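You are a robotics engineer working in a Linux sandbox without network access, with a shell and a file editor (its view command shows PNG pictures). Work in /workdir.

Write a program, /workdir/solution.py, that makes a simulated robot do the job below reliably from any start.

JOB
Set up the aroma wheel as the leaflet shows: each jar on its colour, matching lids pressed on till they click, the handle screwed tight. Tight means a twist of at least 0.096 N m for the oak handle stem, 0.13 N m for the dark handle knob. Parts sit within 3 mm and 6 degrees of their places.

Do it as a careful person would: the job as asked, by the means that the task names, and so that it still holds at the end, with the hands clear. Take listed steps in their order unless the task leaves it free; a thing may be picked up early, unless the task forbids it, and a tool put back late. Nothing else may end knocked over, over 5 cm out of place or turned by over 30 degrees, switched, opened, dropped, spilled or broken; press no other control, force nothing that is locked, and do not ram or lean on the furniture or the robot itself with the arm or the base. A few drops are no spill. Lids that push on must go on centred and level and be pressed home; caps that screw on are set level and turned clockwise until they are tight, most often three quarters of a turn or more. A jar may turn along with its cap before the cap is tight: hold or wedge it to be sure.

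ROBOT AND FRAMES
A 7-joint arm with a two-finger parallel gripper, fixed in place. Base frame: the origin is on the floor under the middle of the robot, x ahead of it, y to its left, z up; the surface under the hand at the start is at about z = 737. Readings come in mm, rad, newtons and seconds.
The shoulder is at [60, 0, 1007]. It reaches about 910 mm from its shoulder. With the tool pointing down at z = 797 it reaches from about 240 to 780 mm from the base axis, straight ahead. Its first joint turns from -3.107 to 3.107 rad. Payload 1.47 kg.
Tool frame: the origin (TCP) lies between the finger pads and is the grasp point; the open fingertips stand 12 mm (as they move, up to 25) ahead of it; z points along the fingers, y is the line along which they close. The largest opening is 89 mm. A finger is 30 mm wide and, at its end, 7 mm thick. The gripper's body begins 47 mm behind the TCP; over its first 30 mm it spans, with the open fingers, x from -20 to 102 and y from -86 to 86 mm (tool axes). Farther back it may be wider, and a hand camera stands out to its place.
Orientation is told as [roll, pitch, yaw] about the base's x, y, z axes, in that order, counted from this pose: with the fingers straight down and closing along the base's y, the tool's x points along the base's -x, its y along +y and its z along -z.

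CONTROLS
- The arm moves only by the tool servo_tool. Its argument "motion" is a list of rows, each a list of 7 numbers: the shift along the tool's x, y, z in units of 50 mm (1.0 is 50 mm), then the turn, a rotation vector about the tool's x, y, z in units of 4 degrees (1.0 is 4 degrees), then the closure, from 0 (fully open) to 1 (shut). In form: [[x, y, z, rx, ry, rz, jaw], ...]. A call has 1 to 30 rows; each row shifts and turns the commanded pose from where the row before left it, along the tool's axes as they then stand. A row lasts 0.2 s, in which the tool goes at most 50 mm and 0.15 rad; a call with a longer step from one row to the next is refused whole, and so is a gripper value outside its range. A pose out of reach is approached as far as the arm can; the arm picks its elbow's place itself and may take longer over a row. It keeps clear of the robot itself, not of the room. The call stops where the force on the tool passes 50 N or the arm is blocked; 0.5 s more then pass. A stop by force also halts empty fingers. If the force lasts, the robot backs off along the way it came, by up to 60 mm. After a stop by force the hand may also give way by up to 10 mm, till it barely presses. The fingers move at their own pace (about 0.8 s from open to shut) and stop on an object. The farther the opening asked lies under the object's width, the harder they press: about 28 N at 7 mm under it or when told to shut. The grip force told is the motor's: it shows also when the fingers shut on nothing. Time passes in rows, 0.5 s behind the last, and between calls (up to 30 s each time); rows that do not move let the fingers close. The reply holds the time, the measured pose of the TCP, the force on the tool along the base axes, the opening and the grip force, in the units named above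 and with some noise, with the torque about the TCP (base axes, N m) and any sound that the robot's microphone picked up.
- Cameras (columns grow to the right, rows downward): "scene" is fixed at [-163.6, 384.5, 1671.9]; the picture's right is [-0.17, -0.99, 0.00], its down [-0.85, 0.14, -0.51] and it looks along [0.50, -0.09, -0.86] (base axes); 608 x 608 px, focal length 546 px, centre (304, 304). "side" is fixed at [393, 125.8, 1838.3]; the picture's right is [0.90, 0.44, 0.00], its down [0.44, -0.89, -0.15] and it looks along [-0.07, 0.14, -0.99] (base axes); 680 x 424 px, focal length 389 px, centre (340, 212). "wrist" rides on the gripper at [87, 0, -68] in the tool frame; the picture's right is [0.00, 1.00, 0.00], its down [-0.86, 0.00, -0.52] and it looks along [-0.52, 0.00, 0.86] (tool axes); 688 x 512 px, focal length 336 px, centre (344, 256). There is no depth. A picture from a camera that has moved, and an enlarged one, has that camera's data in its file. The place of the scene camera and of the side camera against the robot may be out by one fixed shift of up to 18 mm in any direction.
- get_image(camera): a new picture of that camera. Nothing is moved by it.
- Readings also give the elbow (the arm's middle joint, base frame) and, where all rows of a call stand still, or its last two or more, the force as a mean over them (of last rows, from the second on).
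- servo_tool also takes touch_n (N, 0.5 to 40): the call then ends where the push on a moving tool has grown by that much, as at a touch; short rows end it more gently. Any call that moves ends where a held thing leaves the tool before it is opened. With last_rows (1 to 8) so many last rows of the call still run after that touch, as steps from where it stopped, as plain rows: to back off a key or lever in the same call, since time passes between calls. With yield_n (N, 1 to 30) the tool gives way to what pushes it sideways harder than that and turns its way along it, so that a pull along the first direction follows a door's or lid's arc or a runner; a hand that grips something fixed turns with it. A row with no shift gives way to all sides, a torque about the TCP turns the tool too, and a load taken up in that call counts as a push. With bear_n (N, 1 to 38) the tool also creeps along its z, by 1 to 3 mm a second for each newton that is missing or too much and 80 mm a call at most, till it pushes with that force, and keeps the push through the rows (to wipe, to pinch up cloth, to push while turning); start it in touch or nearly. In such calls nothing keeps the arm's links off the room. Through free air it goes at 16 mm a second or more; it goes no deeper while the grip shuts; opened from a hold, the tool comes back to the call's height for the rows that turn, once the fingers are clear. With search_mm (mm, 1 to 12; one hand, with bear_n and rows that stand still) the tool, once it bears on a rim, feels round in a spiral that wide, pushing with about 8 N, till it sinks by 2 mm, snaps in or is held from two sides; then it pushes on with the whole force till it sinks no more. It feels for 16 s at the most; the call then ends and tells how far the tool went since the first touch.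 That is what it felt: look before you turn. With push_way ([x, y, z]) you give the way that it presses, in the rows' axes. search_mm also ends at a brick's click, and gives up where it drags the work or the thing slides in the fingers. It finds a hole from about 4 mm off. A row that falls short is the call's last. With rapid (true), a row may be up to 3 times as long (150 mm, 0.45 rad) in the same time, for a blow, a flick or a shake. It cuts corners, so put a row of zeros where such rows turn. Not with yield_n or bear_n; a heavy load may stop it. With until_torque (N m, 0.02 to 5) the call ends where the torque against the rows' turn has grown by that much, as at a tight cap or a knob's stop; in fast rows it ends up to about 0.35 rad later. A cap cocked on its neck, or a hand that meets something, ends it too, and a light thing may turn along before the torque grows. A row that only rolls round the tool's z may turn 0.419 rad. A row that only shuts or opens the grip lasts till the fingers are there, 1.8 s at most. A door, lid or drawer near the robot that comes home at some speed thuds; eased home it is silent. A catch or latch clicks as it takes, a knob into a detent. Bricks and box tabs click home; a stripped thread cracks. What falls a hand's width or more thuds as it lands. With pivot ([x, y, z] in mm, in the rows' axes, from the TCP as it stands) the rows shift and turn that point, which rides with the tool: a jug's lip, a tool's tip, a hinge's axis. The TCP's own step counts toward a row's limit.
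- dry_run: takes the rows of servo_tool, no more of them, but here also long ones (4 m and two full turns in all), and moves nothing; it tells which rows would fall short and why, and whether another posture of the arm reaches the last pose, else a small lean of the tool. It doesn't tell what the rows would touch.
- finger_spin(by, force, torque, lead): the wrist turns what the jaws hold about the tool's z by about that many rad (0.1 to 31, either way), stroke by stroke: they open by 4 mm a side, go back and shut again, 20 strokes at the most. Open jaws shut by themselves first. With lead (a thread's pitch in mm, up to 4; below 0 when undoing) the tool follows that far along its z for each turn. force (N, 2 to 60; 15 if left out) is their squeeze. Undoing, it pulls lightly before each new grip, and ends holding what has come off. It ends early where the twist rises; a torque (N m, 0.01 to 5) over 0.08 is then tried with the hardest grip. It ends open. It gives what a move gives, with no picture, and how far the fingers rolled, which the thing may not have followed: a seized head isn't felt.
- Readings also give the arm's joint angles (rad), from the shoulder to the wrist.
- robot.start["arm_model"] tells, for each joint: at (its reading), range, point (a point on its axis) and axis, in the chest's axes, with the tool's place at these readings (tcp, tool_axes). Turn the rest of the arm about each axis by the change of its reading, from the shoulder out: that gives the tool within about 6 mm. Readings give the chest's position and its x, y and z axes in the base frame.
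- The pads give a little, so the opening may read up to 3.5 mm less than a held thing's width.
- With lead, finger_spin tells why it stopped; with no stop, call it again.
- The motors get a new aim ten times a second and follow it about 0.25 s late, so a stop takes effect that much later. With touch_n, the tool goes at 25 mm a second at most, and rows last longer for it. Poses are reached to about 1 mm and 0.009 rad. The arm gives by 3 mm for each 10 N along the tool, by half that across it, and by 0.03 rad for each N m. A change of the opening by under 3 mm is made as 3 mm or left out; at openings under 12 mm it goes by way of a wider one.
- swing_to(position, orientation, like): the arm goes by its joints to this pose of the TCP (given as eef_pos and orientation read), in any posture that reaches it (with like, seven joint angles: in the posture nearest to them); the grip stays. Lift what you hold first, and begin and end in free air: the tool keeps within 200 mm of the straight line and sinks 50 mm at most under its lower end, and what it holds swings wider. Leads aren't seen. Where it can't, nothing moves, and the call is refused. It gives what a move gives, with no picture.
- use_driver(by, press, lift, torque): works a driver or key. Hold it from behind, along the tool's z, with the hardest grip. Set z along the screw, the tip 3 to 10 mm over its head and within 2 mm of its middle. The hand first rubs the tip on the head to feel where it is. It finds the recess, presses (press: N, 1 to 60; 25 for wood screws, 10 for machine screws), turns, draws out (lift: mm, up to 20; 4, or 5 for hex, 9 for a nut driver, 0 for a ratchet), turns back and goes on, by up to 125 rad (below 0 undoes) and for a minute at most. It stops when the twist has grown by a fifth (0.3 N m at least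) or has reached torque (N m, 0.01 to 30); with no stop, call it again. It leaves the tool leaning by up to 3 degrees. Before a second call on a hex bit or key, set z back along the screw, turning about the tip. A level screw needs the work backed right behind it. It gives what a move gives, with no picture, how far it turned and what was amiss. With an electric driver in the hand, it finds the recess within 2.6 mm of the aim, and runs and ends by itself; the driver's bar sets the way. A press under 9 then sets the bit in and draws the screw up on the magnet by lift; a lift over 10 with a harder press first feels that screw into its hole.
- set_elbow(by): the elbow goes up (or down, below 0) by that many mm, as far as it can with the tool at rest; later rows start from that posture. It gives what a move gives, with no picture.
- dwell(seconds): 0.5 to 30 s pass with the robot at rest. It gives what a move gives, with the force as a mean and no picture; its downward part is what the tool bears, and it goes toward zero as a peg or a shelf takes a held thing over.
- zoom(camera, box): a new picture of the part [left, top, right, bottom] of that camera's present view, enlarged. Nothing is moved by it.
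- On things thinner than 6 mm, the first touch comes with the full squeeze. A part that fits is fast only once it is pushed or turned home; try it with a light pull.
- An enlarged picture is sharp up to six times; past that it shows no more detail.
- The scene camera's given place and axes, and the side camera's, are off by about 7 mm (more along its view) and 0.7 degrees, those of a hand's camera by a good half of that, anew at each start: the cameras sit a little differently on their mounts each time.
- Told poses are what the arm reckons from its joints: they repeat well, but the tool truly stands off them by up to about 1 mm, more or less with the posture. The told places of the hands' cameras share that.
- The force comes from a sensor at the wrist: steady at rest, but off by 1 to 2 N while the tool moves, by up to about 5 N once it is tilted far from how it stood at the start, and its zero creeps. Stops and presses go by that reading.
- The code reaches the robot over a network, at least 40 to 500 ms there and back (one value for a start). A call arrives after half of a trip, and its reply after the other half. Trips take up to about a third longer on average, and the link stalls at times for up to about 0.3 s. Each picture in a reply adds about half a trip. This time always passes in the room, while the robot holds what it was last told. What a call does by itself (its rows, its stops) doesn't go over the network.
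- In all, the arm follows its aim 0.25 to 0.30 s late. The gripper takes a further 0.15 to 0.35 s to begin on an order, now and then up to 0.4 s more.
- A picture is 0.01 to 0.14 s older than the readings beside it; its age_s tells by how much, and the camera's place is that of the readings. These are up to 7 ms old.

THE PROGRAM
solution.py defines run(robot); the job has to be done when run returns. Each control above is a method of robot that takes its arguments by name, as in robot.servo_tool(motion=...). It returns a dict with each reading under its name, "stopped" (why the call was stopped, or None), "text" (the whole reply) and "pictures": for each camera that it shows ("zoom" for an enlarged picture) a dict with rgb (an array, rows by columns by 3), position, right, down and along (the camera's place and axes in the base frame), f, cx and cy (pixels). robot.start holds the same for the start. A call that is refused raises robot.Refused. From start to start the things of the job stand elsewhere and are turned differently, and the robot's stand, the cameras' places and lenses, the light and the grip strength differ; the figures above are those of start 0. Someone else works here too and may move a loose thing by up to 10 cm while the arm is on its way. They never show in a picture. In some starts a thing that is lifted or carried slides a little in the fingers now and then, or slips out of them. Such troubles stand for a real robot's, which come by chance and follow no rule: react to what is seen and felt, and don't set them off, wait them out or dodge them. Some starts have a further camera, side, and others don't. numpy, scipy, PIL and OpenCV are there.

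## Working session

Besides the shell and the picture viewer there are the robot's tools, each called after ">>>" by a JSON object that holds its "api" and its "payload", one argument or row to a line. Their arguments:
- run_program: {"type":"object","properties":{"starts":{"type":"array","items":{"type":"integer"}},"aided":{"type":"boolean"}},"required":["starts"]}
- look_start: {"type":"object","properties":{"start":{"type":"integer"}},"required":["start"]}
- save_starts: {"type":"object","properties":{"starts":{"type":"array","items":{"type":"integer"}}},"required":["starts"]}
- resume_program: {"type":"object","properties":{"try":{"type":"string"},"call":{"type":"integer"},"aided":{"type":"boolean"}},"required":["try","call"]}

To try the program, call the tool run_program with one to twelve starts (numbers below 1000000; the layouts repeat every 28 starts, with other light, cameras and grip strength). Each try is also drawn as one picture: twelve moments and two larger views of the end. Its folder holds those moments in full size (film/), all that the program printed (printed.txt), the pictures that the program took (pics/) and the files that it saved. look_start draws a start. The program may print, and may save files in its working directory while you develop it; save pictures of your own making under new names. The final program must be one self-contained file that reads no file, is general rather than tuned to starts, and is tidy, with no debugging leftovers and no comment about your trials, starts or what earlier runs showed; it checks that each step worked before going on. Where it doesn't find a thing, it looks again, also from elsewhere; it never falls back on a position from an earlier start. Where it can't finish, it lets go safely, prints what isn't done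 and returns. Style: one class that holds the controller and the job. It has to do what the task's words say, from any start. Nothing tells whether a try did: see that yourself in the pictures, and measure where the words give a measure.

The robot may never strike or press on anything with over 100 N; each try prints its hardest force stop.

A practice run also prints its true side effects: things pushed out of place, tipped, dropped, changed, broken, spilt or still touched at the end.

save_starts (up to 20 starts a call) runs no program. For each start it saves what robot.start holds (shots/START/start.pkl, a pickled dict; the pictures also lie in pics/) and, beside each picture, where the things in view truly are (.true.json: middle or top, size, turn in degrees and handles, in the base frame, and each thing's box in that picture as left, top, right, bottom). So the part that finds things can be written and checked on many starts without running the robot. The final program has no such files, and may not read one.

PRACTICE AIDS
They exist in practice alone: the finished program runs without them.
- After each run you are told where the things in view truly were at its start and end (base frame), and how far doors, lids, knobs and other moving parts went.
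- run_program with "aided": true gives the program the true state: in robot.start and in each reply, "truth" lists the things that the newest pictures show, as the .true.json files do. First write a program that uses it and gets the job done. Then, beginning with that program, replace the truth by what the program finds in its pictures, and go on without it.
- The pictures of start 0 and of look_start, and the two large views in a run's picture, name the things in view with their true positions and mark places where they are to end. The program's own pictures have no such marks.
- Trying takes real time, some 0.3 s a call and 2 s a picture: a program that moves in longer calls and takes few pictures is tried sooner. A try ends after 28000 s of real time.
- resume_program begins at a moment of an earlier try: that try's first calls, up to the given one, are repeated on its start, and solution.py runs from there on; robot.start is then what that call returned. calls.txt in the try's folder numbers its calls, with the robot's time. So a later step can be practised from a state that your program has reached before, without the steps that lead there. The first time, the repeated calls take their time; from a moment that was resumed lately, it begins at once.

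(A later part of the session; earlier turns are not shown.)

```bash
cd /workdir; cat dev/p2_vision.py dev/p3_parts.py
```

```text
    # ------------------------------------------------------------------ pictures

    def mount(self, view, error):
        """Sets the view's place and axes from the told ones and the camera's error on its mount."""
        view.origin = view.told_origin + view.told_axes @ error[:3]
        view.axes = view.told_axes @ turn(error[3:])
        return view

    def make_view(self, picture, on_hand):
        left, _, right = np.linalg.svd(np.column_stack([picture["right"], picture["down"], picture["along"]]))
        rgb = cv2.GaussianBlur(np.asarray(picture["rgb"], dtype=np.float32), (0, 0), 0.7)
        view = SimpleNamespace(rgb=rgb, f=picture["f"], centre=np.array([picture["cx"], picture["cy"]]) - 0.5,
                               told_origin=np.array(picture["position"], dtype=float), told_axes=left @ right,
                               clear=np.ones(rgb.shape[:2], np.uint8), masks=None)
        self.mount(view, self.camera_error if on_hand else np.zeros(6))
        if on_hand:
            for box in hand_boxes(self.opening)[:9]:
                corners = np.stack(np.meshgrid(*(box + [[-1], [1]]).T), axis=-1).reshape(-1, 3)
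                self.fill(view.clear, self.project(view, self.position + corners @ self.axes.T), 0)
        return view

    def shoot(self, camera="wrist"):
        return self.make_view(self.robot.get_image(camera=camera)["pictures"][camera], camera == "wrist")

    def magnify(self, view, points):
        """An enlarged picture of the points from where the hand's view was just taken."""
        pixels = self.project(view, points)
        size = np.array(view.rgb.shape[1::-1])
        box = np.clip([pixels.min(axis=0) - 45, pixels.max(axis=0) + 25], 0, size).astype(int)
        return self.make_view(self.robot.zoom(camera="wrist", box=box.ravel().tolist())["pictures"]["zoom"], True)

    @staticmethod
    def project(view, points):
        local = (points - view.origin) @ view.axes
        return view.centre + view.f * local[..., :2] / np.maximum(local[..., 2:], 1.0)

    @staticmethod
    def cast(view, pixels, height):
        """Where the pixels' rays meet the level plane at that height."""
        flat = (np.asarray(pixels) - view.centre) / view.f
        rays = np.concatenate([flat, np.ones_like(flat[..., :1])], axis=-1) @ view.axes.T
        return view.origin + rays * (height - view.origin[2]) / np.minimum(rays[..., 2:], -1e-3)

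    @staticmethod
    def sample(image, pixels):
        """The image's values at a 2-D array of pixels; zero outside it."""
        return cv2.remap(image, np.clip(pixels, -9, 9999).astype(np.float32), None, cv2.INTER_LINEAR)

    @staticmethod
    def fill(mask, pixels, value):
        hull = cv2.convexHull(np.round(np.clip(pixels.reshape(-1, 2), -3000, 3000) * 8).astype(np.int32))
        cv2.fillConvexPoly(mask, hull, value, shift=3)

    @staticmethod
    def chroma(rgb):
        """Two opponent colours (red-green, yellow-blue) that do not depend on brightness."""
        red, green, blue = np.moveaxis(np.asarray(rgb, dtype=np.float32), -1, 0)
        total = red + green + blue + 12
        return np.stack([(red - green) / total, (red + green - 2 * blue) / total / np.float32(3 ** 0.5)], axis=-1)

    @staticmethod
    def grid(centre, reach, cell):
        """A level square of points round the centre."""
        steps = np.arange(-reach, reach + cell / 2, cell)
        x, y = np.meshgrid(steps, steps)
        return centre + np.stack([x, y, np.zeros_like(x)], axis=-1)

    def view_pose(self, target, heading, lean, distance):
        axes = hand_axes(heading, lean)
        return target - axes @ (CAMERA_PLACE + CAMERA_AXIS * distance), axes

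    # ------------------------------------------------------------------ the wheel

    def spot_wheel(self, views, centre, reach, cell):
        """Matches the wheel's colours against the views seen from above: (score, middle, yaw)."""
        points = self.grid(np.r_[centre[:2], self.table + WHEEL_HEIGHT], reach, cell)
        maps = []
        for view in views:
            pixels = self.project(view, points)
            maps.append(self.sample(self.chroma(view.rgb) * view.clear[..., None], pixels))
        patch = self.grid(np.zeros(3), cell * (PRINT_OUTER // cell), cell)
        printed = (span(patch) > PRINT_INNER) & (span(patch) < PRINT_OUTER)
        colours = self.chroma([PAINT[name] for name in SECTORS])
        colours -= colours.mean(axis=0)
        best = (-1.0, None, None)
        for yaw in np.radians(np.arange(0, 360, 5)):
            sector = ((np.arctan2(patch[..., 1], patch[..., 0]) - yaw) // (np.pi / 4)).astype(int) % 8
            template = (colours[sector] * printed[..., None]).astype(np.float32)
            score = cv2.matchTemplate(sum(maps), template, cv2.TM_CCORR) / (template ** 2).sum()
            row, column = np.add(np.unravel_index(score.argmax(), score.shape), len(patch) // 2)
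            if score.max() > best[0]:
                best = (score.max(), points[row, column], yaw)
        return best

    @staticmethod
    def wheel_print(pose):
        """Points on the borders of the coloured sectors, with directions from the black into the colour."""
        borders = pose[3] + np.radians(np.arange(0, 360, 45))
        inner = level((borders[:, None] + np.radians(np.arange(4.5, 41, 6))).ravel())
        outer = level((borders[:, None] + np.radians(np.arange(2.5, 43, 2.5))).ravel())
        points, normals = [inner * PRINT_INNER, outer * PRINT_OUTER], [inner, -outer]
        for radius in np.arange(40, 113, 6):
            for side in (1, -1):
                normals.append(level(borders + side * np.pi / 2))
                points.append(level(borders) * radius + normals[-1] * (0.4 + 0.008 * radius))
        return np.vstack(points) + pose[:3], np.vstack(normals)

    def image_normals(self, view, points, tangents, outward):
        pixels = self.project(view, points)
        normals = unit((self.project(view, points + tangents * 0.1) - pixels)[:, ::-1] * [1, -1])
        sense = np.sign(((self.project(view, points + outward * 0.1) - pixels) * normals).sum(axis=1))
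        return pixels, normals * sense[:, None]

    @staticmethod
    def peaks(strength, offsets):
        """For each row of strengths: the offset of its peak, its height, and whether it is a true peak."""
        index = strength[:, 1:-1].argmax(axis=1) + 1
        before, peak, after = (strength[np.arange(len(index)), index + shift] for shift in (-1, 0, 1))
        between = 0.5 * (before - after) / np.minimum(before - 2 * peak + after, -1e-6)
        return offsets[index] + between * (offsets[1] - offsets[0]), peak, (peak >= before) & (peak >= after)

    def wheel_edges(self, view, pose, reach):
        """Looks for the printed edges within `reach` pixels of where they should be."""
        points, outward = self.wheel_print(pose)
        pixels, normals = self.image_normals(view, points, np.cross(outward, UP), outward)
        offsets = np.arange(-reach, reach + 0.01, 0.25)
        probes = pixels[:, None] + normals[:, None] * offsets[:, None]
        value = self.sample(view.rgb, probes).max(axis=2)
        shift, height, found = self.peaks(value[:, 4:] - value[:, :-4], offsets[2:-2])
        found &= (height > 3) & self.sample(view.clear, probes).all(axis=1)
        return (pixels + normals * shift[:, None])[found], normals[found], found

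    def wheel_misfit(self, view, pose, edges):
        pixels, normals, found = edges
        return ((self.project(view, self.wheel_print(pose)[0][found]) - pixels) * normals).sum(axis=1)

    def fit_wheel(self, view, pose, reaches, height_known=True):
        """Fits the wheel's (x, y, z, yaw) to one view. Gives the pose and how many edge points agree with it."""
        guess, freedom = pose, np.array([50, 50, 0.01 if height_known else 50, 1])
        for reach in reaches:
            edges = self.wheel_edges(view, pose, reach)
            pose = least_squares(lambda x: np.r_[self.wheel_misfit(view, x, edges), (x - guess) / freedom], pose,
                                 loss="soft_l1", f_scale=reach / 10, x_scale=freedom).x
        return pose, int((np.abs(self.wheel_misfit(view, pose, edges)) < 0.7).sum())

    def find_wheel(self):
        """Finds the wheel roughly in the first pictures, else by looking round with the hand camera."""
        views = [self.make_view(picture, name == "wrist") for name, picture in self.robot.start["pictures"].items()]
        ahead = bearing(self.position - SHOULDER)
        for angle in ahead + np.array([0.0, 0.5, -0.5, 1.0, -1.0]):
            score, middle, _ = self.spot_wheel(views, SHOULDER, 900, 6.0)
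            if score > 0.3:
                view = self.look_at(middle, bearing(middle - SHOULDER) + 1.5, 0.3, 330)
                score, middle, yaw = self.spot_wheel([view], middle, 300, 3.0)
                if score > 0.4:
                    self.hub, self.wheel_yaw = middle - UP * WHEEL_HEIGHT, yaw
                    return
            views = [self.look_over(angle), self.shoot("scene")]
        raise RuntimeError("the wheel was not found")

    def calibrate(self, near_views, wide_views):
        """Fits the hand camera's error, the wheel's pose and the table's height to views from several sides."""
        views, edges = list(near_views), []
        for view in views:
            _, middle, yaw = self.spot_wheel([view], self.hub, 170, 2.0)
            pose, _ = self.fit_wheel(view, np.r_[middle, yaw], (12, 8, 5, 3), height_known=False)
            edges.append(self.wheel_edges(view, pose, 3))
        guess = state = np.r_[pose, np.zeros(6)]
        freedom = np.array([50, 50, 50, 1, 5, 5, 5, 0.02, 0.02, 0.02])

        def misfit(x):
            gaps = [self.wheel_misfit(self.mount(view, x[4:]), x[:4], seen) for view, seen in zip(views, edges)]
            return np.concatenate(gaps + [(x - guess) / freedom])

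        for reach in (2.5, 6, 4, 2.5, 2.5):
            state = least_squares(misfit, state, loss="soft_l1", f_scale=0.3, x_scale=freedom).x
            if reach > 2.5:
                views = near_views + wide_views
            edges = [self.wheel_edges(self.mount(view, state[4:]), state[:4], reach) for view in views]
        self.camera_error, self.wheel_yaw = state[4:], state[3]
        self.hub = state[:3] - UP * WHEEL_HEIGHT
        self.table = self.hub[2]
        shares = [(np.abs(self.wheel_misfit(view, state[:4], seen)) < 0.7).mean()
                  for view, seen in zip(views, edges) if seen[2].sum() > 100]
        self.say("shares", np.array(shares))  # DEBUG
        return len(shares) > len(near_views) and min(shares) > 0.55

    def look_at(self, target, heading, lean, distance):
        self.travel(*self.view_pose(target, heading, lean, distance))
        return self.shoot()

    def look_over(self, angle, radius=500.0):
        """A wide view of the table at that bearing and distance from the robot."""
        return self.look_at(np.r_[SHOULDER[:2], self.table] + level(angle) * radius, angle, 0.5, 440)

    # ------------------------------------------------------------------ seeing the parts

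    def learn_wood(self, views):
        """Takes the wood's colour from the table round the wheel."""
        ring = self.hub + level(np.arange(0, 6.28, 0.05))[None] * np.arange(135, 175, 8)[:, None, None]
        colours = [self.sample(view.rgb, pixels)[self.sample(view.clear, pixels) > 0]
                   for view, pixels in ((view, self.project(view, ring)) for view in views)]
        self.wood = np.median(self.chroma(np.vstack(colours)), axis=0)

    def masks(self, view):
        """For each colour name, the pixels that have it once the picture is balanced on the wood round them."""
        if view.masks is None:
            small = cv2.resize(view.rgb, None, fx=0.25, fy=0.25, interpolation=cv2.INTER_AREA)
            on_wood = (np.linalg.norm(self.chroma(small) - self.wood, axis=2) < 0.03).astype(np.float32)
            usual = np.median(small[on_wood > 0], axis=0) if on_wood.any() else WOOD
            on_wood *= small.sum(axis=2) > 0.55 * usual.sum()
            local = cv2.GaussianBlur(small * on_wood[..., None], (0, 0), 12) + 0.01 * usual
            local /= cv2.GaussianBlur(on_wood, (0, 0), 12)[..., None] + 0.01
            balanced = cv2.GaussianBlur(view.rgb, (0, 0), 0.7) / cv2.resize(local, view.rgb.shape[1::-1]) * WOOD
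            chroma, light = self.chroma(balanced), balanced.sum(axis=2) / WOOD.sum()
            tint, off_wood = chroma - NEUTRAL, chroma - self.chroma(WOOD)
            hue, saturation = np.degrees(np.arctan2(tint[..., 1], tint[..., 0])), np.linalg.norm(tint, axis=2)
            masks = {name: (hue > low) & (hue <= high) & (saturation > least) & (saturation < most)
                     for name, (low, high, least, most) in HUES.items()}
            masks["oak"] &= (off_wood @ [1.0, -0.1] > 0.013) & (light > 0.3)
            masks["white"] = (saturation < 0.05) & (light > 0.6)
            masks["dark"] = (light < 0.5) & ((saturation < 0.06) | ((saturation < 0.22) & (hue > -20) & (hue < 75)))
            masks["wood"] = (np.linalg.norm(off_wood, axis=2) < 0.035) & (light > 0.5)
            view.masks = {name: mask.astype(np.uint8) * view.clear for name, mask in masks.items()}
        return view.masks

    @staticmethod
    def body_points(kind, foot, axis, piece=0, share=1.0):
        """Points on rings round a piece's axis, at that share of its radius and length."""
        radii, heights = np.array(SHAPES[kind][piece], dtype=float).T
        steps = (heights[0] + heights[-1]) / 2 + np.linspace(-0.5, 0.5, 5) * (heights[-1] - heights[0]) * share
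        ring = across(axis, np.arange(12) * np.pi / 6) * radii.max() * share
        return (foot + steps[:, None, None] * axis + ring).reshape(-1, 3)

    @staticmethod
    def outline(kind, foot, axis, eye):
        """The part's outline as seen from the eye: points on it, and outward directions square to the sight."""
        spokes = across(axis, np.arange(40) * np.pi / 20)
        side = unit(np.cross(axis, eye - foot))
        front = np.cross(side, axis)
        outline = []
        for piece in SHAPES[kind]:
            profile = np.array([(0, piece[0][1]), *piece, (0, piece[-1][1])], dtype=float)
            faces = unit(np.diff(profile, axis=0)[:, ::-1] * [1, -1])
            rows = []
            for (radius, height), below, above in zip(piece, faces, faces[1:]):
                points = foot + axis * height + spokes * radius
                facing = [((spokes * face[0] + axis * face[1]) * (eye - points)).sum(axis=1) for face in (below, above)]
                outward = spokes * (below[0] + above[0]) + axis * (below[1] + above[1])
                rows.extend(np.stack([points, np.cross(spokes, axis), outward], axis=1)[facing[0] * facing[1] < 0])
            radius = profile[:, 0].max()
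            wall = profile[profile[:, 0] == radius, 1]
            slant = radius / max((eye - foot) @ front, 1e-6)
            if slant < 1:
                for spoke in front * slant + side * np.sqrt(1 - slant ** 2) * [[1], [-1]]:
                    rows.extend([foot + axis * height + spoke * radius, axis, spoke]
                                for height in np.arange(wall.min() + 1, wall.max(), 2.5))
            rows = np.array(rows)
            rays = rows[:, :1] + unit(rows[:, :1] - eye) * np.arange(-90, 90, 2.0)[:, None] - foot
            for other in (np.array(other).T for other in SHAPES[kind] if other is not piece):
                reach = np.interp(rays @ axis, other[1], other[0], left=0, right=0)
                rows = rows[~(np.linalg.norm(np.cross(rays, axis), axis=2) < reach).any(axis=1)]
            outline.append(rows)
        points, tangents, outward = np.vstack(outline).transpose(1, 0, 2)
        normals = unit(np.cross(tangents, points - eye))
        return points, normals * np.sign((normals * outward).sum(axis=1))[:, None]

    def shares(self, view, points, *names):
        """For each row of points: the share in sight and, of these, the shares with each named colour."""
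        pixels = self.project(view, points)
        seen = self.sample(view.clear, pixels).mean(axis=1)
        return [seen] + [self.sample(self.masks(view)[name], pixels).mean(axis=1) / np.maximum(seen, 0.01)
                         for name in names]

    def likeness(self, part, views, feet, axis):
        """How well, from 0 to 1, the views show this part with its foot at each of the places."""
        foot = feet.mean(axis=0)
        shifts = (feet - foot)[:, None]
        top = foot + axis * height_of(part.kind)
        total, weights = np.zeros(len(feet)), np.full(len(feet), 1e-12)
        for view in views:
            edge, outward = self.outline(part.kind, foot, axis, view.origin)
            body = np.vstack([self.body_points(part.kind, foot, axis, share=0.6), edge - outward * 2])
            pad_shows = part.kind == "jar" and axis @ unit(view.origin - top) > 0.4
            if pad_shows:
                rays = view.origin - body
                on_top = body + rays * ((top - body) @ axis / (rays @ axis))[:, None]
                body = body[np.linalg.norm(on_top - top, axis=1) > 10.5]
            seen, inside, bare = self.shares(view, body + shifts, part.colour, "wood")
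            _, outside, wood = self.shares(view, edge + outward * 3.5 + shifts, part.colour, "wood")
            inside = np.minimum(1.4 * inside, np.maximum(inside, 1 - bare))
            if pad_shows:
                inside *= 0.4 + 0.6 * self.shares(view, top + across(axis, np.arange(6.0)) * 4 + shifts, "white")[1]
            if part.kind == "stem":
                stud = self.body_points("stem", foot, axis, piece=1, share=0.6)
                inside *= 0.7 + 0.3 * self.shares(view, stud + shifts, "brass")[1]
            weight = (seen > 0.8) / np.linalg.norm(view.origin - foot) ** 3
            total += weight * (inside - outside) * np.minimum(1, wood / 0.35)
            weights += weight
        return total / weights

    def search(self, part, views, centre, reach, lying):
        """Each likely (score, foot, axis) for the part on the table within `reach` of the centre."""
        half = height_of(part.kind) / 2
        cells = self.grid(np.r_[centre[:2], self.table + (radius_of(part.kind) if lying else half)], reach, 2.5)
        hits, seen = np.zeros((2, *cells.shape[:2]), np.float32)
        for view in views:
            pixels = self.project(view, cells)
            hits += self.sample(self.masks(view)[part.colour], pixels)
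            seen += self.sample(view.clear, pixels)
        hits *= (span(cells - self.hub) > WHEEL_RADIUS + 8) & (self.leaflet_distance(cells) > 5)
        for other in self.parts:
            if other is not part and other.foot is not None:
                hits *= span(cells - other.foot - other.axis * height_of(other.kind) / 2) > 20
        likely = cv2.blur(hits / np.maximum(seen, 1), (13, 13)) > 0.15
        count, labels, boxes, _ = cv2.connectedComponentsWithStats(likely.astype(np.uint8))
        candidates = []
        for label in range(1, count):
            if 4 < boxes[label, cv2.CC_STAT_AREA] < 2500:
                poses = []
                for axis in level(np.radians(np.arange(0, 360, 10))) if lying else [UP]:
                    feet = cells[labels == label] - axis * half
                    scores = self.likeness(part, views, feet, axis)
                    poses.append((scores.max(), feet[scores.argmax()], axis))
                poses.sort(key=lambda pose: -pose[0])
                candidates += poses[:1] + [pose for pose in poses if pose[2] @ poses[0][2] < 0][:1]
        return [candidate for candidate in candidates if candidate[0] > 0.45]

    def fit_part(self, view, kind, foot, axis, shifts, turns=(), reaches=(4, 2.5, 1.5)):
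        """Fits the part's outline, free along `shifts` and about `turns`: foot, axis and the share that agrees."""
        shifts, turns = np.reshape(shifts, (-1, 3)), np.reshape(turns, (-1, 3))
        pixel = np.linalg.norm(view.origin - foot) / view.f
        for reach in reaches:
            points, edges, normals, count = self.part_edges(view, kind, foot, axis, reach)
            middle = foot + axis * height_of(kind) / 2
            gaps = ((edges - points) * normals).sum(axis=1)
            blur = np.full((len(gaps), 1), pixel / 10)
            effect = np.hstack([normals @ shifts.T, np.cross(points - middle, normals) @ turns.T / 30, blur])
            change = least_squares(lambda x: np.r_[effect @ x - gaps, x * 0.1], np.zeros(effect.shape[1]),
                                   loss="soft_l1", f_scale=reach / 8).x
            spin = turn(change[len(shifts):-1] @ turns / 30)
            foot, axis = middle + change[:len(shifts)] @ shifts + spin @ (foot - middle), spin @ axis
        return foot, axis, (np.abs(effect @ change - gaps) < max(0.5, pixel)).sum() / count

    def find(self, part, views, centre, reach, least=1.05):
        """Searches the views for a loose part, standing or lying, and notes its pose. Tells whether it was seen."""
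        best = (0.0, None, None)
        part.score, part.agree = 0, 0  # DEBUG
        for lying in (False, True) if part.kind in LYING_GRIP_LEVELS else (False,):
            for score, foot, axis in self.search(part, views, centre, reach, lying):
                nearest = sorted(views, key=lambda view: -self.in_sight(view, part.kind, foot, axis) ** 4
                                 / np.linalg.norm(view.origin - foot))
                fits = [self.fit_part(view, part.kind, foot, axis, np.eye(3)[:2], [UP] * lying) for view in nearest[:3]]
                foot, axis, agreement = max(fits, key=lambda fit: fit[2])
                if score + agreement > part.score + part.agree: part.score, part.agree = score, agreement  # DEBUG
                if agreement > (0.53 if lying else 0.45) and score + agreement > max(best[0], least):
                    best = (score + agreement, foot, axis)
            if best[0] > 1.4:
                break
        if best[0]:
            _, part.foot, part.axis = best
        return bool(best[0])

    def in_sight(self, view, kind, foot, axis):
        """The share of a part so placed that is in the picture and not behind the hand."""
        return self.shares(view, self.body_points(kind, foot, axis, share=1.2)[None])[0][0]

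    def find_leaflet(self, views):
        """Finds the leaflet's lower edge as the straight border of paper beyond the wheel."""
        cells = self.grid(self.hub, 600, 3.0)
        paper, seen = np.zeros((2, *cells.shape[:2]), np.float32)
        for view in views:
            pixels = self.project(view, cells)
            paper += self.sample(self.masks(view)["white"], pixels)
            paper -= self.sample(self.masks(view)["wood"], pixels)
            seen += self.sample(view.clear, pixels)
        paper /= np.maximum(seen, 1)
        sideways, away = np.meshgrid(np.arange(-540, 541, 3.0), np.arange(120, 480, 3.0))
        best = -np.inf
        for angle in bearing(self.hub - SHOULDER) + np.arange(-1.2, 1.2, 0.01):
            points = self.hub + away[..., None] * level(angle) + sideways[..., None] * level(angle + np.pi / 2)
            strip = self.sample(paper, (points - cells[0, 0])[..., :2] / 3)
            border = np.minimum(strip[4:] + strip[3:-1], -strip[:-4] - strip[1:-3])
            score = cv2.blur(border, (int(LEAFLET_WIDTH / 3) + 1, 1))
            if score.max() > best:
                best = score.max()
                self.leaflet = (points[2:-2][np.unravel_index(score.argmax(), score.shape)], level(angle))
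        return best

    def leaflet_distance(self, points):
        """How far the points are from the leaflet and the room under and behind it."""
        middle, back = self.leaflet
        offset = points - middle
        ahead = offset[..., 2] * np.cos(LEAFLET_SLOPE) - offset @ back * np.sin(LEAFLET_SLOPE)
        beside = np.abs(offset @ np.cross(UP, back)) - LEAFLET_WIDTH / 2
        return np.maximum.reduce([ahead, beside, offset[..., 2] - LEAFLET_LENGTH * np.sin(LEAFLET_SLOPE)])

    def edge_points(self, kind, foot, axis, eye):
        """The outline and the rings on the part's top, where that shows."""
        points, normals = ([array] for array in self.outline(kind, foot, axis, eye))
        top, spokes = foot + axis * height_of(kind), across(axis, np.arange(24) * np.pi / 12)
        for radius in TOP_RINGS[kind] if axis @ unit(eye - top) > 0.2 else ():
            points.append(top + spokes * radius)
            normals.append(unit(np.cross(np.cross(spokes, axis), points[-1] - eye)))
        return np.vstack(points), np.vstack(normals)

    def fit_part(self, view, kind, foot, axis, shifts, turns=(), pivot=None, reach=4.0):
        """Lays the part's edges on the picture's, free along `shifts` and about `turns`: foot, axis, agreement."""
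        shifts, turns = np.reshape(shifts, (-1, 3)), np.reshape(turns, (-1, 3))
        pivot = foot + axis * height_of(kind) / 2 if pivot is None else pivot
        pitch, half = 0.1, 120
        blur = int(max(4, np.linalg.norm(view.origin - foot) / view.f / pitch))
        for limit in (reach, 1.0):
            points, normals = self.edge_points(kind, foot, axis, view.origin)
            offsets = np.arange(-half - blur, half + blur + 1) * pitch
            probes = self.project(view, points[:, None] + normals[:, None] * offsets[:, None])
            rgb, clear = self.sample(view.rgb, probes), self.sample(view.clear, probes)
            look = np.dstack([self.chroma(rgb) * 4, np.log(rgb.sum(axis=2) + 30) * 0.7])
            slope = np.linalg.norm(look[:, 2 * blur:] - look[:, :-2 * blur], axis=2)
            slope *= clear[:, 2 * blur:] * clear[:, :-2 * blur]
            sharp = slope ** 2 / (maximum_filter1d(slope, 5 * blur, axis=1) ** 2 + 0.05 ** 2)
            effect = np.hstack([normals @ shifts.T, np.cross(points - pivot, normals) @ turns.T / 30])
            ticks = np.linspace(-limit, limit, 17)
            changes = np.stack(np.meshgrid(*[ticks] * effect.shape[1]), axis=-1).reshape(-1, effect.shape[1])
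            index = np.clip(np.round(changes @ effect.T / pitch).astype(int), -half, half) + half
            scores = sharp[np.arange(len(points)), index].mean(axis=1)
            change = changes[scores.argmax()]
            shift, spin = change[:len(shifts)] @ shifts, turn(change[len(shifts):] @ turns / 30)
            foot, axis, pivot = pivot + shift + spin @ (foot - pivot), spin @ axis, pivot + shift
        return foot, axis, scores.max()
```

```bash
cd /workdir; cat dev/p4_plan.py
```

```text
    # ------------------------------------------------------------------ keeping track

    def loose_parts(self):
        return [part for part in self.parts if not part.fitted and (self.held is None or part is not self.held.part)]

    def sweep(self, offset=0.0):
        """Wide views all along the table: a far row, then a near one."""
        self.ask_opening(14)
        ahead = bearing(self.hub - SHOULDER) + offset
        way = -1 if bearing(self.position - SHOULDER) > ahead else 1
        return ([self.look_over(ahead + way * side, 610) for side in (-0.8, -0.4, 0.0, 0.4, 0.8)]
                + [self.look_over(ahead + way * side, 440) for side in (0.6, 0.0, -0.6)])

    def take_stock(self, views):
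        """Finds all loose parts afresh: first those that show plainly, so that they are not taken for others."""
        for part in self.loose_parts():
            part.foot = None
        for least in (1.4, 1.05):
            for part in self.loose_parts()[::-1]:
                if part.foot is None:
                    self.find(part, views, self.hub, 640, least)

    def survey(self):
        """Finds the wheel, calibrates the hand camera on it, and finds the leaflet and the parts."""
        self.ask_opening(FULL_OPENING)
        self.find_wheel()
        top, outward = self.hub + UP * WHEEL_HEIGHT, bearing(self.hub - SHOULDER)
        near_views = [self.look_at(top, outward + side, lean, 235)
                      for side, lean in ((1.6, 0.0), (0.8, 0.4), (0.0, 0.0), (-1.6, 0.0))]
        wide_views = self.sweep()
        if not self.calibrate(near_views, wide_views):
            self.camera_error, self.table = np.zeros(6), NOMINAL_TABLE
            raise RuntimeError("the pictures of the wheel do not agree")
        self.learn_wood(near_views)
        self.find_leaflet(wide_views)
        self.take_stock(wide_views)
        places = [part.foot for part in self.parts if part.foot is not None]
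        places += list(self.hub + level(np.arange(12) * np.pi / 6) * WHEEL_RADIUS)
        self.work_area = cv2.convexHull(np.array([place[:2] for place in places], dtype=np.float32))

    def look_for(self, part):
        """Looks for a part that is not where it was thought to be: first round there, then all over the table."""
        centre = self.position if part.foot is None else part.foot
        part.foot = None
        self.ask_opening(14)
        radius = np.clip(span(centre - SHOULDER), 400, 640)
        views = [self.look_over(bearing(centre - SHOULDER) + side, radius) for side in (-0.2, 0.2)]
        self.update_parts(views)
        if self.find(part, views, centre, 300):
            return True
        for offset in (0.2, -0.2):
            self.take_stock(self.sweep(offset))
            if part.foot is not None:
                return True
        return False

    def update_parts(self, views):
        """Notes the new places of those loose parts that the views no longer show in place."""
        for part in self.loose_parts():
            if part.foot is not None and any(self.in_sight(view, part.kind, part.foot, part.axis) == 1 for view in views):
                if self.likeness(part, views, part.foot[None], part.axis)[0] < 0.3:
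                    self.find(part, views, part.foot, 160)

    def seat(self, colour):
        """The middle of that colour's ring, on the wheel's face."""
        angle = self.wheel_yaw + (SECTORS.index(colour) + 0.5) * np.pi / 4
        return self.hub + level(angle) * SEAT_CIRCLE + UP * WHEEL_HEIGHT

    def home(self, part):
        """Where the part's foot belongs."""
        if part.kind in HANDLE_LEVELS:
            return self.hub + UP * HANDLE_LEVELS[part.kind]
        return self.seat(part.colour) + UP * (LID_LEVEL if part.kind == "lid" else 0)

    def track_wheel(self, view, pose=None):
        """Refits the wheel to what the view shows of its print. Tells whether it was about where expected."""
        pose = np.r_[self.hub + UP * WHEEL_HEIGHT, self.wheel_yaw] if pose is None else pose
        clear = view.clear.copy()
        for part in self.parts:
            if part.fitted:
                self.fill(clear, self.project(view, self.body_points(part.kind, part.foot, UP, share=1.2)), 0)
        if self.held:
            self.fill(clear, self.project(view, self.body_points(self.held.part.kind, *self.held_pose(), share=1.3)), 0)
        view = SimpleNamespace(**{**vars(view), "clear": clear})
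        expected = self.sample(clear, self.project(view, self.wheel_print(pose)[0][None])).sum()
        pose, agreeing = self.fit_wheel(view, pose, (8, 5, 3, 2))
        self.wheel_quality = (agreeing, int(expected))  # DEBUG
        if agreeing < max(50, 0.5 * expected):
            return False
        self.hub, self.wheel_yaw = np.r_[pose[:2], self.table], pose[3]
        for part in self.parts:
            if part.fitted:
                part.foot = self.home(part)
        return True

    def look_for_wheel(self):
        for side in (0.0, 0.25, -0.25):
            view = self.look_at(self.hub, bearing(self.hub - SHOULDER) + side, 0.4, 380)
            _, middle, yaw = self.spot_wheel([view], self.hub, 280, 2.0)
            if self.track_wheel(view, np.r_[middle, yaw]):
                return
        raise RuntimeError("the wheel was lost from sight")

    def held_pose(self):
        """The held part's foot and axis in the base frame."""
        return self.position + self.axes @ self.held.foot, self.axes @ self.held.axis

    def track_held(self, view):
        """Measures how the held part has slid and swung in the fingers. Tells whether it was made out."""
        if not self.is_holding():
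            raise RuntimeError(f"the {self.held.part.name} is not in the fingers")
        kind, (foot, axis) = self.held.part.kind, self.held_pose()
        close, hinge = self.view_of_held(view), self.axes[:, 1]
        pads = foot + axis * (axis @ (self.position + self.axes[:, 2] * 15 - foot))
        best = (-np.inf,)
        for swings in ((0.0,), (-0.4, -0.2, 0.2, 0.4)):
            for swing in swings:
                for slide in np.arange(0, min(31, height_of(kind)), 6):
                    spin = turn(hinge * swing)
                    seen = self.fit_part(close, kind, pads + spin @ (foot - pads) - UP * slide, spin @ axis, UP, hinge, pads)
                    merit = seen[2] - abs(seen[0][2] - foot[2]) / 300 - np.linalg.norm(seen[1] - axis) / 2
                    best = max(best, (merit, *seen), key=lambda option: option[0])
            if best[3] > 0.5:
                break
        self.say("held", kind, self.axes.T @ (best[1] - foot), "%.1f %.2f" % (np.degrees(turn_between(axis, best[2]) @ hinge), best[3]))  # DEBUG
        if best[3] > 0.4:
            self.held.foot, self.held.axis = self.axes.T @ (best[1] - self.position), self.axes.T @ best[2]
        return best[3] > 0.4

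    def view_of_held(self, view):
        close = self.magnify(view, self.outline(self.held.part.kind, *self.held_pose(), view.origin)[0])
        close.clear[:] = 1
        return close

    # ------------------------------------------------------------------ planning

    def moving_points(self, opening):
        """Points on the hand and on what it holds, also once that has slid, in the tool frame."""
        points = [hand_points(round(opening))]
        if self.held:
            kind, foot, axis = self.held.part.kind, self.held.foot, self.held.axis
            points += [self.body_points(kind, foot - axis * slide, axis) for slide in (0, min(12, height_of(kind) / 4))]
        return np.vstack(points)

    def room(self, points, ignore=()):
        """How far each point is from the wheel, the leaflet and the parts."""
        gaps = [self.leaflet_distance(points), cylinder_distance(points, self.hub, UP, WHEEL_RADIUS, WHEEL_HEIGHT),
                cylinder_distance(points, self.hub, UP, SEAT_CIRCLE + 20, WHEEL_HEIGHT + SEAT_HEIGHT)]
        low, high = points.min(axis=0) - 130, points.max(axis=0) + 130
        gaps += [cylinder_distance(points, part.foot, part.axis, radius_of(part.kind), height_of(part.kind))
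                 for part in self.parts if part.foot is not None and not any(part is other for other in ignore)
                 and (low < part.foot).all() and (part.foot < high).all()]
        return np.min(gaps, axis=0)

    def clearance(self, position, axes, opening, ignore=()):
        """The least room round the hand and forearm in a pose; below zero where it hits or is hard to take."""
        arm = posture(position, axes)
        if not (arm.easy and posture(position + UP * 70, axes).easy):
            return -100.0
        local = hand_points(round(opening))
        links = [arm.flange, arm.wrist] + [arm.wrist - arm.forearm * length for length in (70, 140)]
        points = np.vstack([position + local @ axes.T, links])
        margins = np.r_[np.where(local[:, 2] < -30, 3.0, 0.0), np.full(len(links), 70.0)]
        over_table = (points[:, 2] - self.table - margins)[margins > 0]
        return min((self.room(points, ignore) - margins).min(), over_table.min())

    def standing_grasp(self, part, heading, lean):
        """The tool pose that takes a standing part by its wall; leaning fingers take a low one at their corners."""
        axes = hand_axes(heading, lean)
        aside = min(11.0, 35 * lean)
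        height = max(GRIP_LEVELS[part.kind], min(2.0, GRIP_LEVELS[part.kind]) + (15 - aside) * np.sin(lean))
        if part.kind in ("jar", "stem"):
            aside = -10 * np.tan(lean)
        return part.foot + UP * height - axes @ [-aside, 0, tip_ahead(2 * radius_of(part.kind))], axes

    def plan_standing_grasp(self, part):
        """The pose and opening with the most room, leaning only where the part is too far to be taken from above."""
        outward, width = bearing(part.foot - SHOULDER), 2 * radius_of(part.kind)
        options = []
        for lean in (0.0, 0.2, 0.35, 0.5, 0.65, 0.8, 0.95):
            for roll in np.arange(-2.7, 2.71, 0.15):
                pose = self.standing_grasp(part, outward + roll, lean)
                for gap in (18, 9):
                    room = min(self.clearance(*pose, width + gap, [part]), gap / 2 + 1)
                    options.append((room - abs(roll) * 0.8 - lean * 4, room, pose, width + gap))
            _, room, pose, opening = max(options, key=lambda option: option[0])
            if room > 3.5:
                break
        if room < 0.5:
            raise RuntimeError(f"there is no room to take the {part.name}")
        return pose, opening

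    def lying_grasp(self, part, pitch, sway, flipped):
        """The tool pose that takes a lying part, pitched toward its top and swayed round its axis, if the table allows."""
        radius = radius_of(part.kind)
        axes = turn(part.axis * sway) @ hand_axes(bearing(-part.axis), pitch) @ turn(UP * np.pi * flipped)
        centre, aside = part.foot + part.axis * LYING_GRIP_LEVELS[part.kind], -11 * axes[2, 0]
        tips = np.array([(x - aside, y, 0) for x in (-16, 16) for y in (-radius - 13, radius + 13)])
        depth = min(12.0, (radius - 1.8 + (tips @ axes[2]).min()) / -axes[2, 2])
        return (centre + axes @ [-aside, 0, depth - tip_ahead(2 * radius)], axes) if depth > 2 else None

    def free_spots(self, near):
        """Places on the table, among where the parts were laid out, with the most room first."""
        cells = self.grid(self.hub, 460, 20.0).reshape(-1, 3)
        radii = span(cells - SHOULDER)
        inside = np.array([cv2.pointPolygonTest(self.work_area, tuple(cell[:2]), True) > 20 for cell in cells])
        cells = cells[inside & (radii > 330) & (radii < 660)]
        room = self.room(cells + UP * 10)
        order = np.argsort(span(cells - near) / 15 - np.minimum(room, 85))
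        spots = []
        for cell in cells[order[room[order] > 35]]:
            if all(span(cell - spot) > 45 for spot in spots):
                spots.append(cell)
        return spots[:10]

    @staticmethod
    def pose_for(hold, foot, axis, heading):
        """The tool pose, turned least from pointing down with that heading, that puts a held part so."""
        axes = hand_axes(heading)
        axes = turn(turn_between(axes @ hold.axis, axis)) @ axes
        return foot - axes @ hold.foot, axes

    @staticmethod
    def hold_of(part, position, axes):
        return SimpleNamespace(part=part, foot=axes.T @ (part.foot - position), axis=axes.T @ part.axis)

    def plan_set_down(self, hold, spots, standing=True):
        """The tool pose that stands or lays a part, so held, on one of the spots; None where there is none."""
        kind, best = hold.part.kind, (-np.inf, None)
        for rank, spot in enumerate(spots):
            for roll in np.arange(-3.0, 3.1, 0.3) if standing else (-1.9, -1.55, -1.2, 1.2, 1.55, 1.9):
                heading, foot, axis = bearing(spot - SHOULDER) + roll, spot, UP
                if not standing:
                    axis = level(bearing(hand_axes(heading) @ hold.axis))
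                    foot = spot + UP * radius_of(kind) - axis * height_of(kind) / 2
                pose = self.pose_for(hold, foot, axis, heading)
                room = min(self.clearance(*pose, 2 * radius_of(kind) + 20, [hold.part]),
                           self.room(foot + axis * height_of(kind) * [[0], [1]], [hold.part]).min() - radius_of(kind))
                merit = min(room, 20) - rank - abs(posture(*pose).roll)
                if room > 4 and merit > best[0]:
                    best = (merit, pose)
            if best[0] > 16 - rank:
                break
        return best[1]

    def plan_lying_grasp(self, part):
        """The pose and opening to take a lying part: so that it can be stood up or, failing that, at all."""
        opening, options = 2 * radius_of(part.kind) + 14, []
        for pitch in np.radians(np.arange(-55, 66, 10)):
            for sway in np.radians([0, 10, -10, 18, -18]):
                for flipped in (0, 1):
                    pose = self.lying_grasp(part, pitch, sway, flipped)
                    room = -np.inf if pose is None else self.clearance(*pose, opening, [part])
                    if room > 1:
                        options.append((min(room, 10) - 10 * abs(pitch - 0.8) - 20 * abs(sway), pitch, pose))
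        if not options:
            raise RuntimeError(f"there is no room to take the {part.name}")
        options.sort(key=lambda option: -option[0])
        spots = self.free_spots(part.foot)
        for _, pitch, pose in options:
            if pitch > 0 and self.plan_set_down(self.hold_of(part, *pose), spots):
                return pose, opening
        return options[0][2], opening

    def is_holding(self):
        return self.held is not None and self.reply["finger_force"] > 5
```

```bash
cd /workdir; cat dev/p5_job.py dev/dbg.py dev/build.sh dev/ed.py dev/rl.py
```

```text
    # ------------------------------------------------------------------ taking and putting

    def reach_for(self, part):
        """Puts the open fingers round a loose part after a fresh look at it. Tells whether that worked."""
        (position, axes), opening = (self.plan_standing_grasp if part.axis[2] > 0.5 else self.plan_lying_grasp)(part)
        hold, foot, axis = self.hold_of(part, position, axes), part.foot, part.axis
        tips = position[2] + (hand_points(round(opening)) @ axes[2]).min() - self.table
        above = max(CRUISE_HEIGHT, height_of(part.kind) * axis[2] + CRUISE_ROOM) - tips
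        self.ask_opening(opening)
        self.travel(position + UP * above, axes)
        self.raise_elbow()
        view = self.shoot()
        if not self.find(part, [view], foot, 130):
            part.foot = None
            return False
        self.update_parts([view])
        axes = turn(turn_between(axis, part.axis)) @ axes
        position = part.foot - axes @ hold.foot
        moved = span(part.foot - foot) > 10 or part.axis @ axis < 0.98
        if moved or self.clearance(position, axes, opening, [part]) < -1:
            return False
        self.move(position + UP * (above - 8), axes)
        if part.kind == "collar" and self.feel(position - UP * 10, axes, 4, step=3):
            if self.position[2] < position[2] + 2.5:
                self.rise(tips)
                return True
        elif not self.feel(position, axes, 6, step=5) or self.position[2] < position[2] + 2.5:
            return True
        part.foot = None
        self.move(position + UP * above, axes)
        return False

    def pick(self, part):
        """Takes a loose part and measures how it sits in the fingers."""
        for _ in range(6):
            if part.foot is None and not self.look_for(part):
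                raise LookupError(f"the {part.name} is nowhere to be seen")
            if self.reach_for(part):
                break
        else:
            raise RuntimeError(f"the fingers did not get round the {part.name}")
        width = 2 * radius_of(part.kind)
        self.grip(width - 10)
        if abs(self.opening + 1 - width) > 3.5:
            self.grip(width + 14)
            part.foot = None
            raise RuntimeError(f"the fingers missed the {part.name}")
        part.foot = part.foot - self.axes[:, 1] * (self.axes[:, 1] @ (part.foot - self.position))
        self.held = self.hold_of(part, self.position, self.axes)
        foot, axis, agreement = self.fit_part(self.view_of_held(self.shoot()), part.kind, part.foot, part.axis,
                                              np.eye(3)[:2], [UP] if part.axis[2] < 0.5 else [], reach=3)
        self.say("gripped", part.name, self.axes.T @ (foot - part.foot), "%.2f" % agreement)  # DEBUG
        if agreement > 0.5:
            part.foot, part.axis = foot, axis
        self.held, part.foot = self.hold_of(part, self.position, self.axes), None

    def release(self, gap):
        """Opens by that much and notes where the part is left."""
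        part = self.held.part
        part.foot, part.axis = self.held_pose()
        self.held = None
        self.grip(2 * radius_of(part.kind) + gap)

    def set_down(self):
        """Stands the held part on a free spot within easy reach or, where the hold rules that out, lays it there."""
        part, spots = self.held.part, self.free_spots(self.position)
        pose = self.plan_set_down(self.held, spots) or self.plan_set_down(self.held, spots, standing=False)
        if pose is None:
            raise RuntimeError(f"there is no room to set the {part.name} down")
        position, axes = pose
        foot, axis = position + axes @ self.held.foot, axes @ self.held.axis
        self.travel(position + UP * 50, axes)
        view = self.shoot()
        self.update_parts([view])
        if self.room(self.body_points(part.kind, foot, axis)).min() < 5:
            raise RuntimeError("the spot is no longer free")
        if self.track_held(view):
            axes = turn(turn_between(axes @ self.held.axis, axis)) @ axes
            position = foot - axes @ self.held.foot
        self.move(position + UP * 20, axes)
        if not self.feel(position - UP * 20, axes, 4):
            raise RuntimeError(f"the {part.name} did not meet the table")
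        self.say("set down", round(self.position[2] - position[2], 1))  # DEBUG
        self.release(20)
        part.foot, part.axis = foot, axis

    def hangs_true(self):
        """Whether the held part hangs straight enough under the hand to be fitted."""
        tilt, offset = (0.07, 3.0) if self.held.part.kind in TIGHT else (0.14, 8.0)
        return self.held.axis[2] < -np.cos(tilt) and span(self.held.foot) < offset

    def take_upright(self, part):
        """Ends holding the part from straight above, by way of the table if it lay or was too far for that."""
        for _ in range(5):
            self.pick(part)
            if self.hangs_true():
                return
            self.set_down()
        raise RuntimeError(f"the {part.name} would not stand")

    # ------------------------------------------------------------------ fitting

    def fitting_heading(self, part):
        """Which way the camera points while the part is put in place: away from the handle where it can."""
        home = self.home(part)
        outward = bearing(home - SHOULDER)
        if part.kind in HANDLE_LEVELS:
            return outward
        return outward + np.clip(wrap(bearing(home - self.hub) - outward), 0.1 - ROLL_LIMIT, ROLL_LIMIT - 0.1)

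    def fitting_pose(self, part, height):
        """The tool pose that has the held part that high over its place."""
        return self.pose_for(self.held, self.home(part) + UP * height, UP, self.fitting_heading(part))

    def bring(self, part):
        """Brings the held part over its place, with both just measured."""
        for _ in range(3):
            self.travel(*self.fitting_pose(part, ENTRY_DEPTHS[part.kind] + min(35, height_of(part.kind) + 10)))
            view = self.shoot()
            if not self.track_held(view) or not self.hangs_true():
                raise RuntimeError(f"the {part.name} has shifted in the fingers")
            if self.track_wheel(view):
                return
            self.look_for_wheel()
        raise RuntimeError("the wheel was lost from sight")

    def insert(self, part):
        """Lowers the held part into its place, feeling round for the way in where it lands on a rim."""
        entry, rest = ENTRY_DEPTHS[part.kind], FASTENING_DEPTHS[part.kind]
        for height in (11, 4):
            self.move(*self.fitting_pose(part, entry + height), share=0.7)
        unloaded = self.force[2]
        if not self.feel(*self.fitting_pose(part, rest - 16), 8):
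            raise RuntimeError(f"the {part.name} met nothing at its place")
        short = self.held_pose()[0][2] - self.home(part)[2] - rest
        self.say("rest", part.name, self.held_pose()[0] - self.home(part) - UP * rest)  # DEBUG
        if short > 2.2:
            self.follow([self.aim] * 3, bear_n=10, search_mm=4)
            self.correct_aim(1.0)
            self.follow([(self.position + UP * max(0.0, self.force[2] - unloaded) / ARM_STIFFNESS, self.axes)])
            self.correct_aim(1.0)
            short = self.held_pose()[0][2] - self.home(part)[2] - rest
            self.say("searched", self.held_pose()[0] - self.home(part) - UP * rest)  # DEBUG
        if short > 3:
            raise RuntimeError(f"the {part.name} did not go into its place")

    def screw(self, part):
        """Turns the held part clockwise till the twist is well over what counts as tight."""
        self.held = None
        for _ in range(6):
            stopped = self.read(self.robot.finger_spin(by=25, force=20, torque=TIGHT[part.kind] * TIGHT_MARGIN,
                                                       lead=THREAD_PITCH))
            self.correct_aim(1.0)
            self.ask_opening(self.opening)
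            if stopped and "torque asked for" in stopped:
                return True
        return False

    def press(self, lid):
        """Presses on the lid's top with the fingertips, harder and harder, till it clicks."""
        axes = hand_axes(self.fitting_heading(lid))
        top = self.home(lid) + UP * (height_of("lid") + tip_ahead(14))
        self.move(top + UP * 12, axes)
        self.grip(14)
        unloaded = self.force
        self.feel(top - UP * 10, axes, 5)
        touch = self.position
        self.say("touch", touch - top)  # DEBUG
        for _ in range(12):
            load = self.force - unloaded
            if self.clicked or load[2] > HARDEST_PRESS:
                break
            sideways = (load / 3 + touch - self.position)[:2]
            step = np.r_[sideways, -min(5.0, (HARDEST_PRESS + 5 - load[2]) / 3.3)]
            if self.follow(self.line(self.aim, (self.aim[0] + step, axes), 2.5)):
                break
        self.say("pressed", self.clicked, self.position - top, self.force - unloaded)  # DEBUG
        self.move(top + UP * 12, axes)
        return self.clicked

    def inspect(self, part):
        """Looks at the part's place from just above it. Tells how high the part stands over it, if it is there."""
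        top = self.home(part) + UP * (height_of(part.kind) + 45)
        self.move(top, self.aim[1])
        self.ask_opening(70)
        self.travel(top, hand_axes(self.fitting_heading(part)))
        view = self.shoot()
        self.track_wheel(view)
        foot, _, agreement = max((self.fit_part(view, part.kind, self.home(part) + UP * height, UP, UP)
                                  for height in (0, 6, 12)), key=lambda fit: fit[2])
        self.say("inspect", part.name, "%.1f %.2f" % (foot[2] - self.home(part)[2], agreement))  # DEBUG
        return foot[2] - self.home(part)[2] if agreement > 0.45 else None

    # ------------------------------------------------------------------ the job

    def fit(self, part):
        self.take_upright(part)
        self.bring(part)
        self.clicked = False
        self.insert(part)
        if part.kind in TIGHT:
            done = self.screw(part)
        else:
            self.release(9)
            done = part.kind != "lid" or self.press(part)
        part.fitted, part.foot, part.axis = True, self.home(part), UP
        height = self.inspect(part)
        if not done or height is None or abs(height) > 2.5:
            print("DOUBT", part.name, done, height)

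    def recover(self):
        """Gets the hand empty and clear after a step went wrong."""
        if not self.is_holding():
            self.held = None
        self.rise(40)
        if self.held:
            self.set_down()

    def persist(self, step, *arguments):
        """Tries a step till it works, a few times at the most. Tells whether it did."""
        for attempt in range(6):
            try:
                if attempt:
                    self.recover()
                step(*arguments)
                return True
            except LookupError as trouble:
                print(trouble)
                break
            except (RuntimeError, self.robot.Refused) as trouble:
                print(f"Trying again: {trouble}")
        return False

    def run(self):
        self.persist(self.survey)
        for part in self.parts:
            if not self.persist(self.fit, part) and part.kind in HANDLE_LEVELS:
                break
        self.look_for_wheel()
        print("Not done:", [part.name for part in self.parts if not part.fitted])



import pickle, time, traceback, sys
class Spy:
    def __init__(s, robot):
        s._r = robot; s.start = robot.start; s.Refused = robot.Refused; s.n = 0; s.truth = None; s.f = open('trace.txt', 'w')
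    def __getattr__(s, name):
        fn = getattr(s._r, name)
        def call(**kw):
            o = fn(**kw); s.n += 1; s.truth = o.get('truth')
            st = [f.name for f in traceback.extract_stack()[:-1] if f.name not in ('follow', 'run', 'w', '<module>', '_run_code', '_run_module_as_main', 'main', '<listcomp>')][-3:]
            skip = ('mean force', 'clock', 'eef_pos', 'orientation', 'contact_force', 'torque', 'width', 'finger_force', 'joint', 'elbow', 'chest', 'taken')
            extra = ' | '.join(l for l in o['text'].split('\n') if not l.startswith(skip) and 'f, cx and cy' not in l)
            extra = extra.split('; the commanded pose now')[0].replace('the force on the tool changed by as much as was asked', 'touch') + ''.join(' | ' + x for x in extra.split('; the commanded pose now')[-1].split(' | ')[1:] if 'commanded pose now' in extra)
            a = {k: (len(v) if k == 'motion' else v) for k, v in kw.items() if k not in ('camera', 'box')}
            vals = [o[k] for k in ('clock', 'eef_pos', 'contact_force', 'torque', 'width', 'finger_force') if k in o]
            if 'joint angles' in o: vals.append([round(o['joint angles'][k], 1) for k in (2, 4, 5, 6)])
            print(s.n, '>'.join(st), name if name != 'servo_tool' else '', ' '.join(f'{k[:5]}={v}' for k, v in a.items()), *[str(v).replace(' ', '') for v in vals], extra, file=s.f, flush=True)
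            return o
        return call

def run(robot):
    np.set_printoptions(suppress=True, precision=2, linewidth=200)
    spy = Spy(robot); j = AromaWheelJob(spy); t = time.time(); log = []
    def say(*a): print('  #', *a, file=spy.f, flush=True)
    import builtins
    def pr(*a, **k):
        if not k: say('PRINT', *a); a = (spy.n, j.held.part.name if j.held else '') + tuple(str(x).replace('Trying again: ', '').replace('; the commanded pose is now the measured one', '')[:160] for x in a)
        builtins.print(*a, **k)
    globals()['print'] = pr
    mv = j.make_view; j.say = say
    def make_view(p, h):
        v = mv(p, h); q = dict(p); q.pop('rgb')
        log.append(pickle.dumps(dict(pic=q, hand=h, n=spy.n, truth=spy.truth, state={k: x for k, x in vars(j).items() if k not in ('robot', 'reply') and not callable(x)})))
        return v
    j.make_view = make_view
    def hook(name, after):
        if not hasattr(j, name): return
        fn = getattr(j, name)
        def w(*a, **k):
            r = fn(*a, **k); after(r, *a); return r
        setattr(j, name, w)
    hook('find', lambda r, p, *a: (len(a[0]) < 5 or p.score + p.agree < 1.4 or p.kind == 'stem') and say('find', p.name, r, '%.2f %.2f' % (p.score, p.agree), p.foot, p.axis if p.axis[2] < .9 else ''))
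    hook('track_wheel', lambda r, *a: say('wheel', r, j.hub, '%.1f' % np.degrees(j.wheel_yaw), j.wheel_quality))
    hook('calibrate', lambda r, *a: say('calib', r, j.hub, '%.1f' % np.degrees(j.wheel_yaw), j.camera_error[:3], j.camera_error[3:] * 1000))
    try:
        j.run()
    except Exception:
        say(traceback.format_exc()); print(traceback.format_exc().split('\n')[-2][:200])
    pickle.dump(log, open('log.pkl', 'wb')); print('real s', round(time.time() - t))
#!/bin/bash
cd /workdir/dev
if [ "$1" = final ]; then
  cat p0_head.py p1_motion.py p2_vision.py p3_parts.py p4_plan.py p5_job.py | grep -v '# DEBUG' | sed -e :a -e '/^\n*$/{$d;N;ba' -e '}' > ../solution.py
  printf '\n\ndef run(robot):\n    AromaWheelJob(robot).run()\n' >> ../solution.py
else cat p0_head.py p1_motion.py p2_vision.py p3_parts.py p4_plan.py p5_job.py dbg.py $1 > ../solution.py; fi
python3 -m py_compile ../solution.py
import re
def sub(p,a,b):
    p='/workdir/dev/'+p;s=open(p).read();assert s.count(a)==1,(s.count(a),a);open(p,'w').write(s.replace(a,b))
def method(p,text):
    """replace the method(s) of that name, or append"""
    p='/workdir/dev/'+p;s=open(p).read();text=text.strip('\n')+'\n\n'
    name=re.search(r'def (\w+)',text).group(1)
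    m=re.search(r'(    @staticmethod\n)?    def %s\(.*?\n\n(?=    def |    @|    # -|\Z)'%name,s,re.S)
    open(p,'w').write(s[:m.start()]+text+s[m.end():] if m else s+text)
def drop(p,name):
    p='/workdir/dev/'+p;s=open(p).read()
    m=re.search(r'(    @staticmethod\n)?    def %s\(.*?\n\n(?=    def |    @|    # -|\Z)'%name,s,re.S)
    open(p,'w').write(s[:m.start()]+s[m.end():])
"""run log loader: R=Run(dir); j,v=R.at(n) gives job state + view for my call number n"""
import sys,pickle,glob,os;sys.path[:0]=['/workdir','/workdir/dev']
from solution import *
np.set_printoptions(suppress=True,precision=2,linewidth=200)
class Run:
    def __init__(s,d):
        if not os.path.isdir(d): d=glob.glob('/workdir/runs/'+d+'*')[0]
        s.d=d;s.log=[pickle.loads(x) for x in pickle.load(open(d+'/log.pkl','rb'))]
        files=[f for f in sorted(glob.glob(d+'/pics/*.png'),key=lambda f:int(os.path.basename(f).split('_')[0])) if not os.path.basename(f).startswith('000')]
        es=[e for e in s.log if e['n']>0]
        s.e={e['n']:dict(e,file=f) for e,f in zip(es,files[len(files)-len(es):])}
    def at(s,n):
        e=s.e[n];j=AromaWheelJob.__new__(AromaWheelJob);j.__dict__.update(pickle.loads(pickle.dumps(e['state'])))
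        return j,j.make_view(dict(e['pic'],rgb=cv2.imread(e['file'])[...,::-1]),e['hand'])
def draw(v,j,items,scale=1):
    im=cv2.resize(np.clip(v.rgb[...,::-1]*1.25,0,255).astype(np.uint8),None,fx=scale,fy=scale,interpolation=cv2.INTER_CUBIC)
    for pts,c in items:
        for p in j.project(v,pts): cv2.circle(im,tuple(np.round((p+.5)*scale-.5).astype(int).tolist()),1,c,-1)
    return im
def tile(ims,cols,w,out='/tmp/m.png'):
    ims=[cv2.resize(i,(w,int(i.shape[0]*w/i.shape[1])),interpolation=cv2.INTER_AREA) for i in ims]
    while len(ims)%cols: ims.append(ims[0][:1]*0)
    rows=[]
    for k in range(0,len(ims),cols):
        h=max(i.shape[0] for i in ims[k:k+cols]);rows.append(np.hstack([np.pad(i,((0,h-i.shape[0]),(0,0),(0,0))) for i in ims[k:k+cols]]))
    cv2.imwrite(out,np.vstack(rows))
if __name__=='__main__':
    R=Run(sys.argv[1]);ims=[]
    for n in sys.argv[4:]:
        im=np.clip(cv2.imread(R.e[int(n)]['file'])*1.25,0,255).astype(np.uint8);cv2.putText(im,n,(4,24),0,.9,(0,0,255),2);ims.append(im)
    tile(ims,int(sys.argv[2]),int(sys.argv[3]))
```

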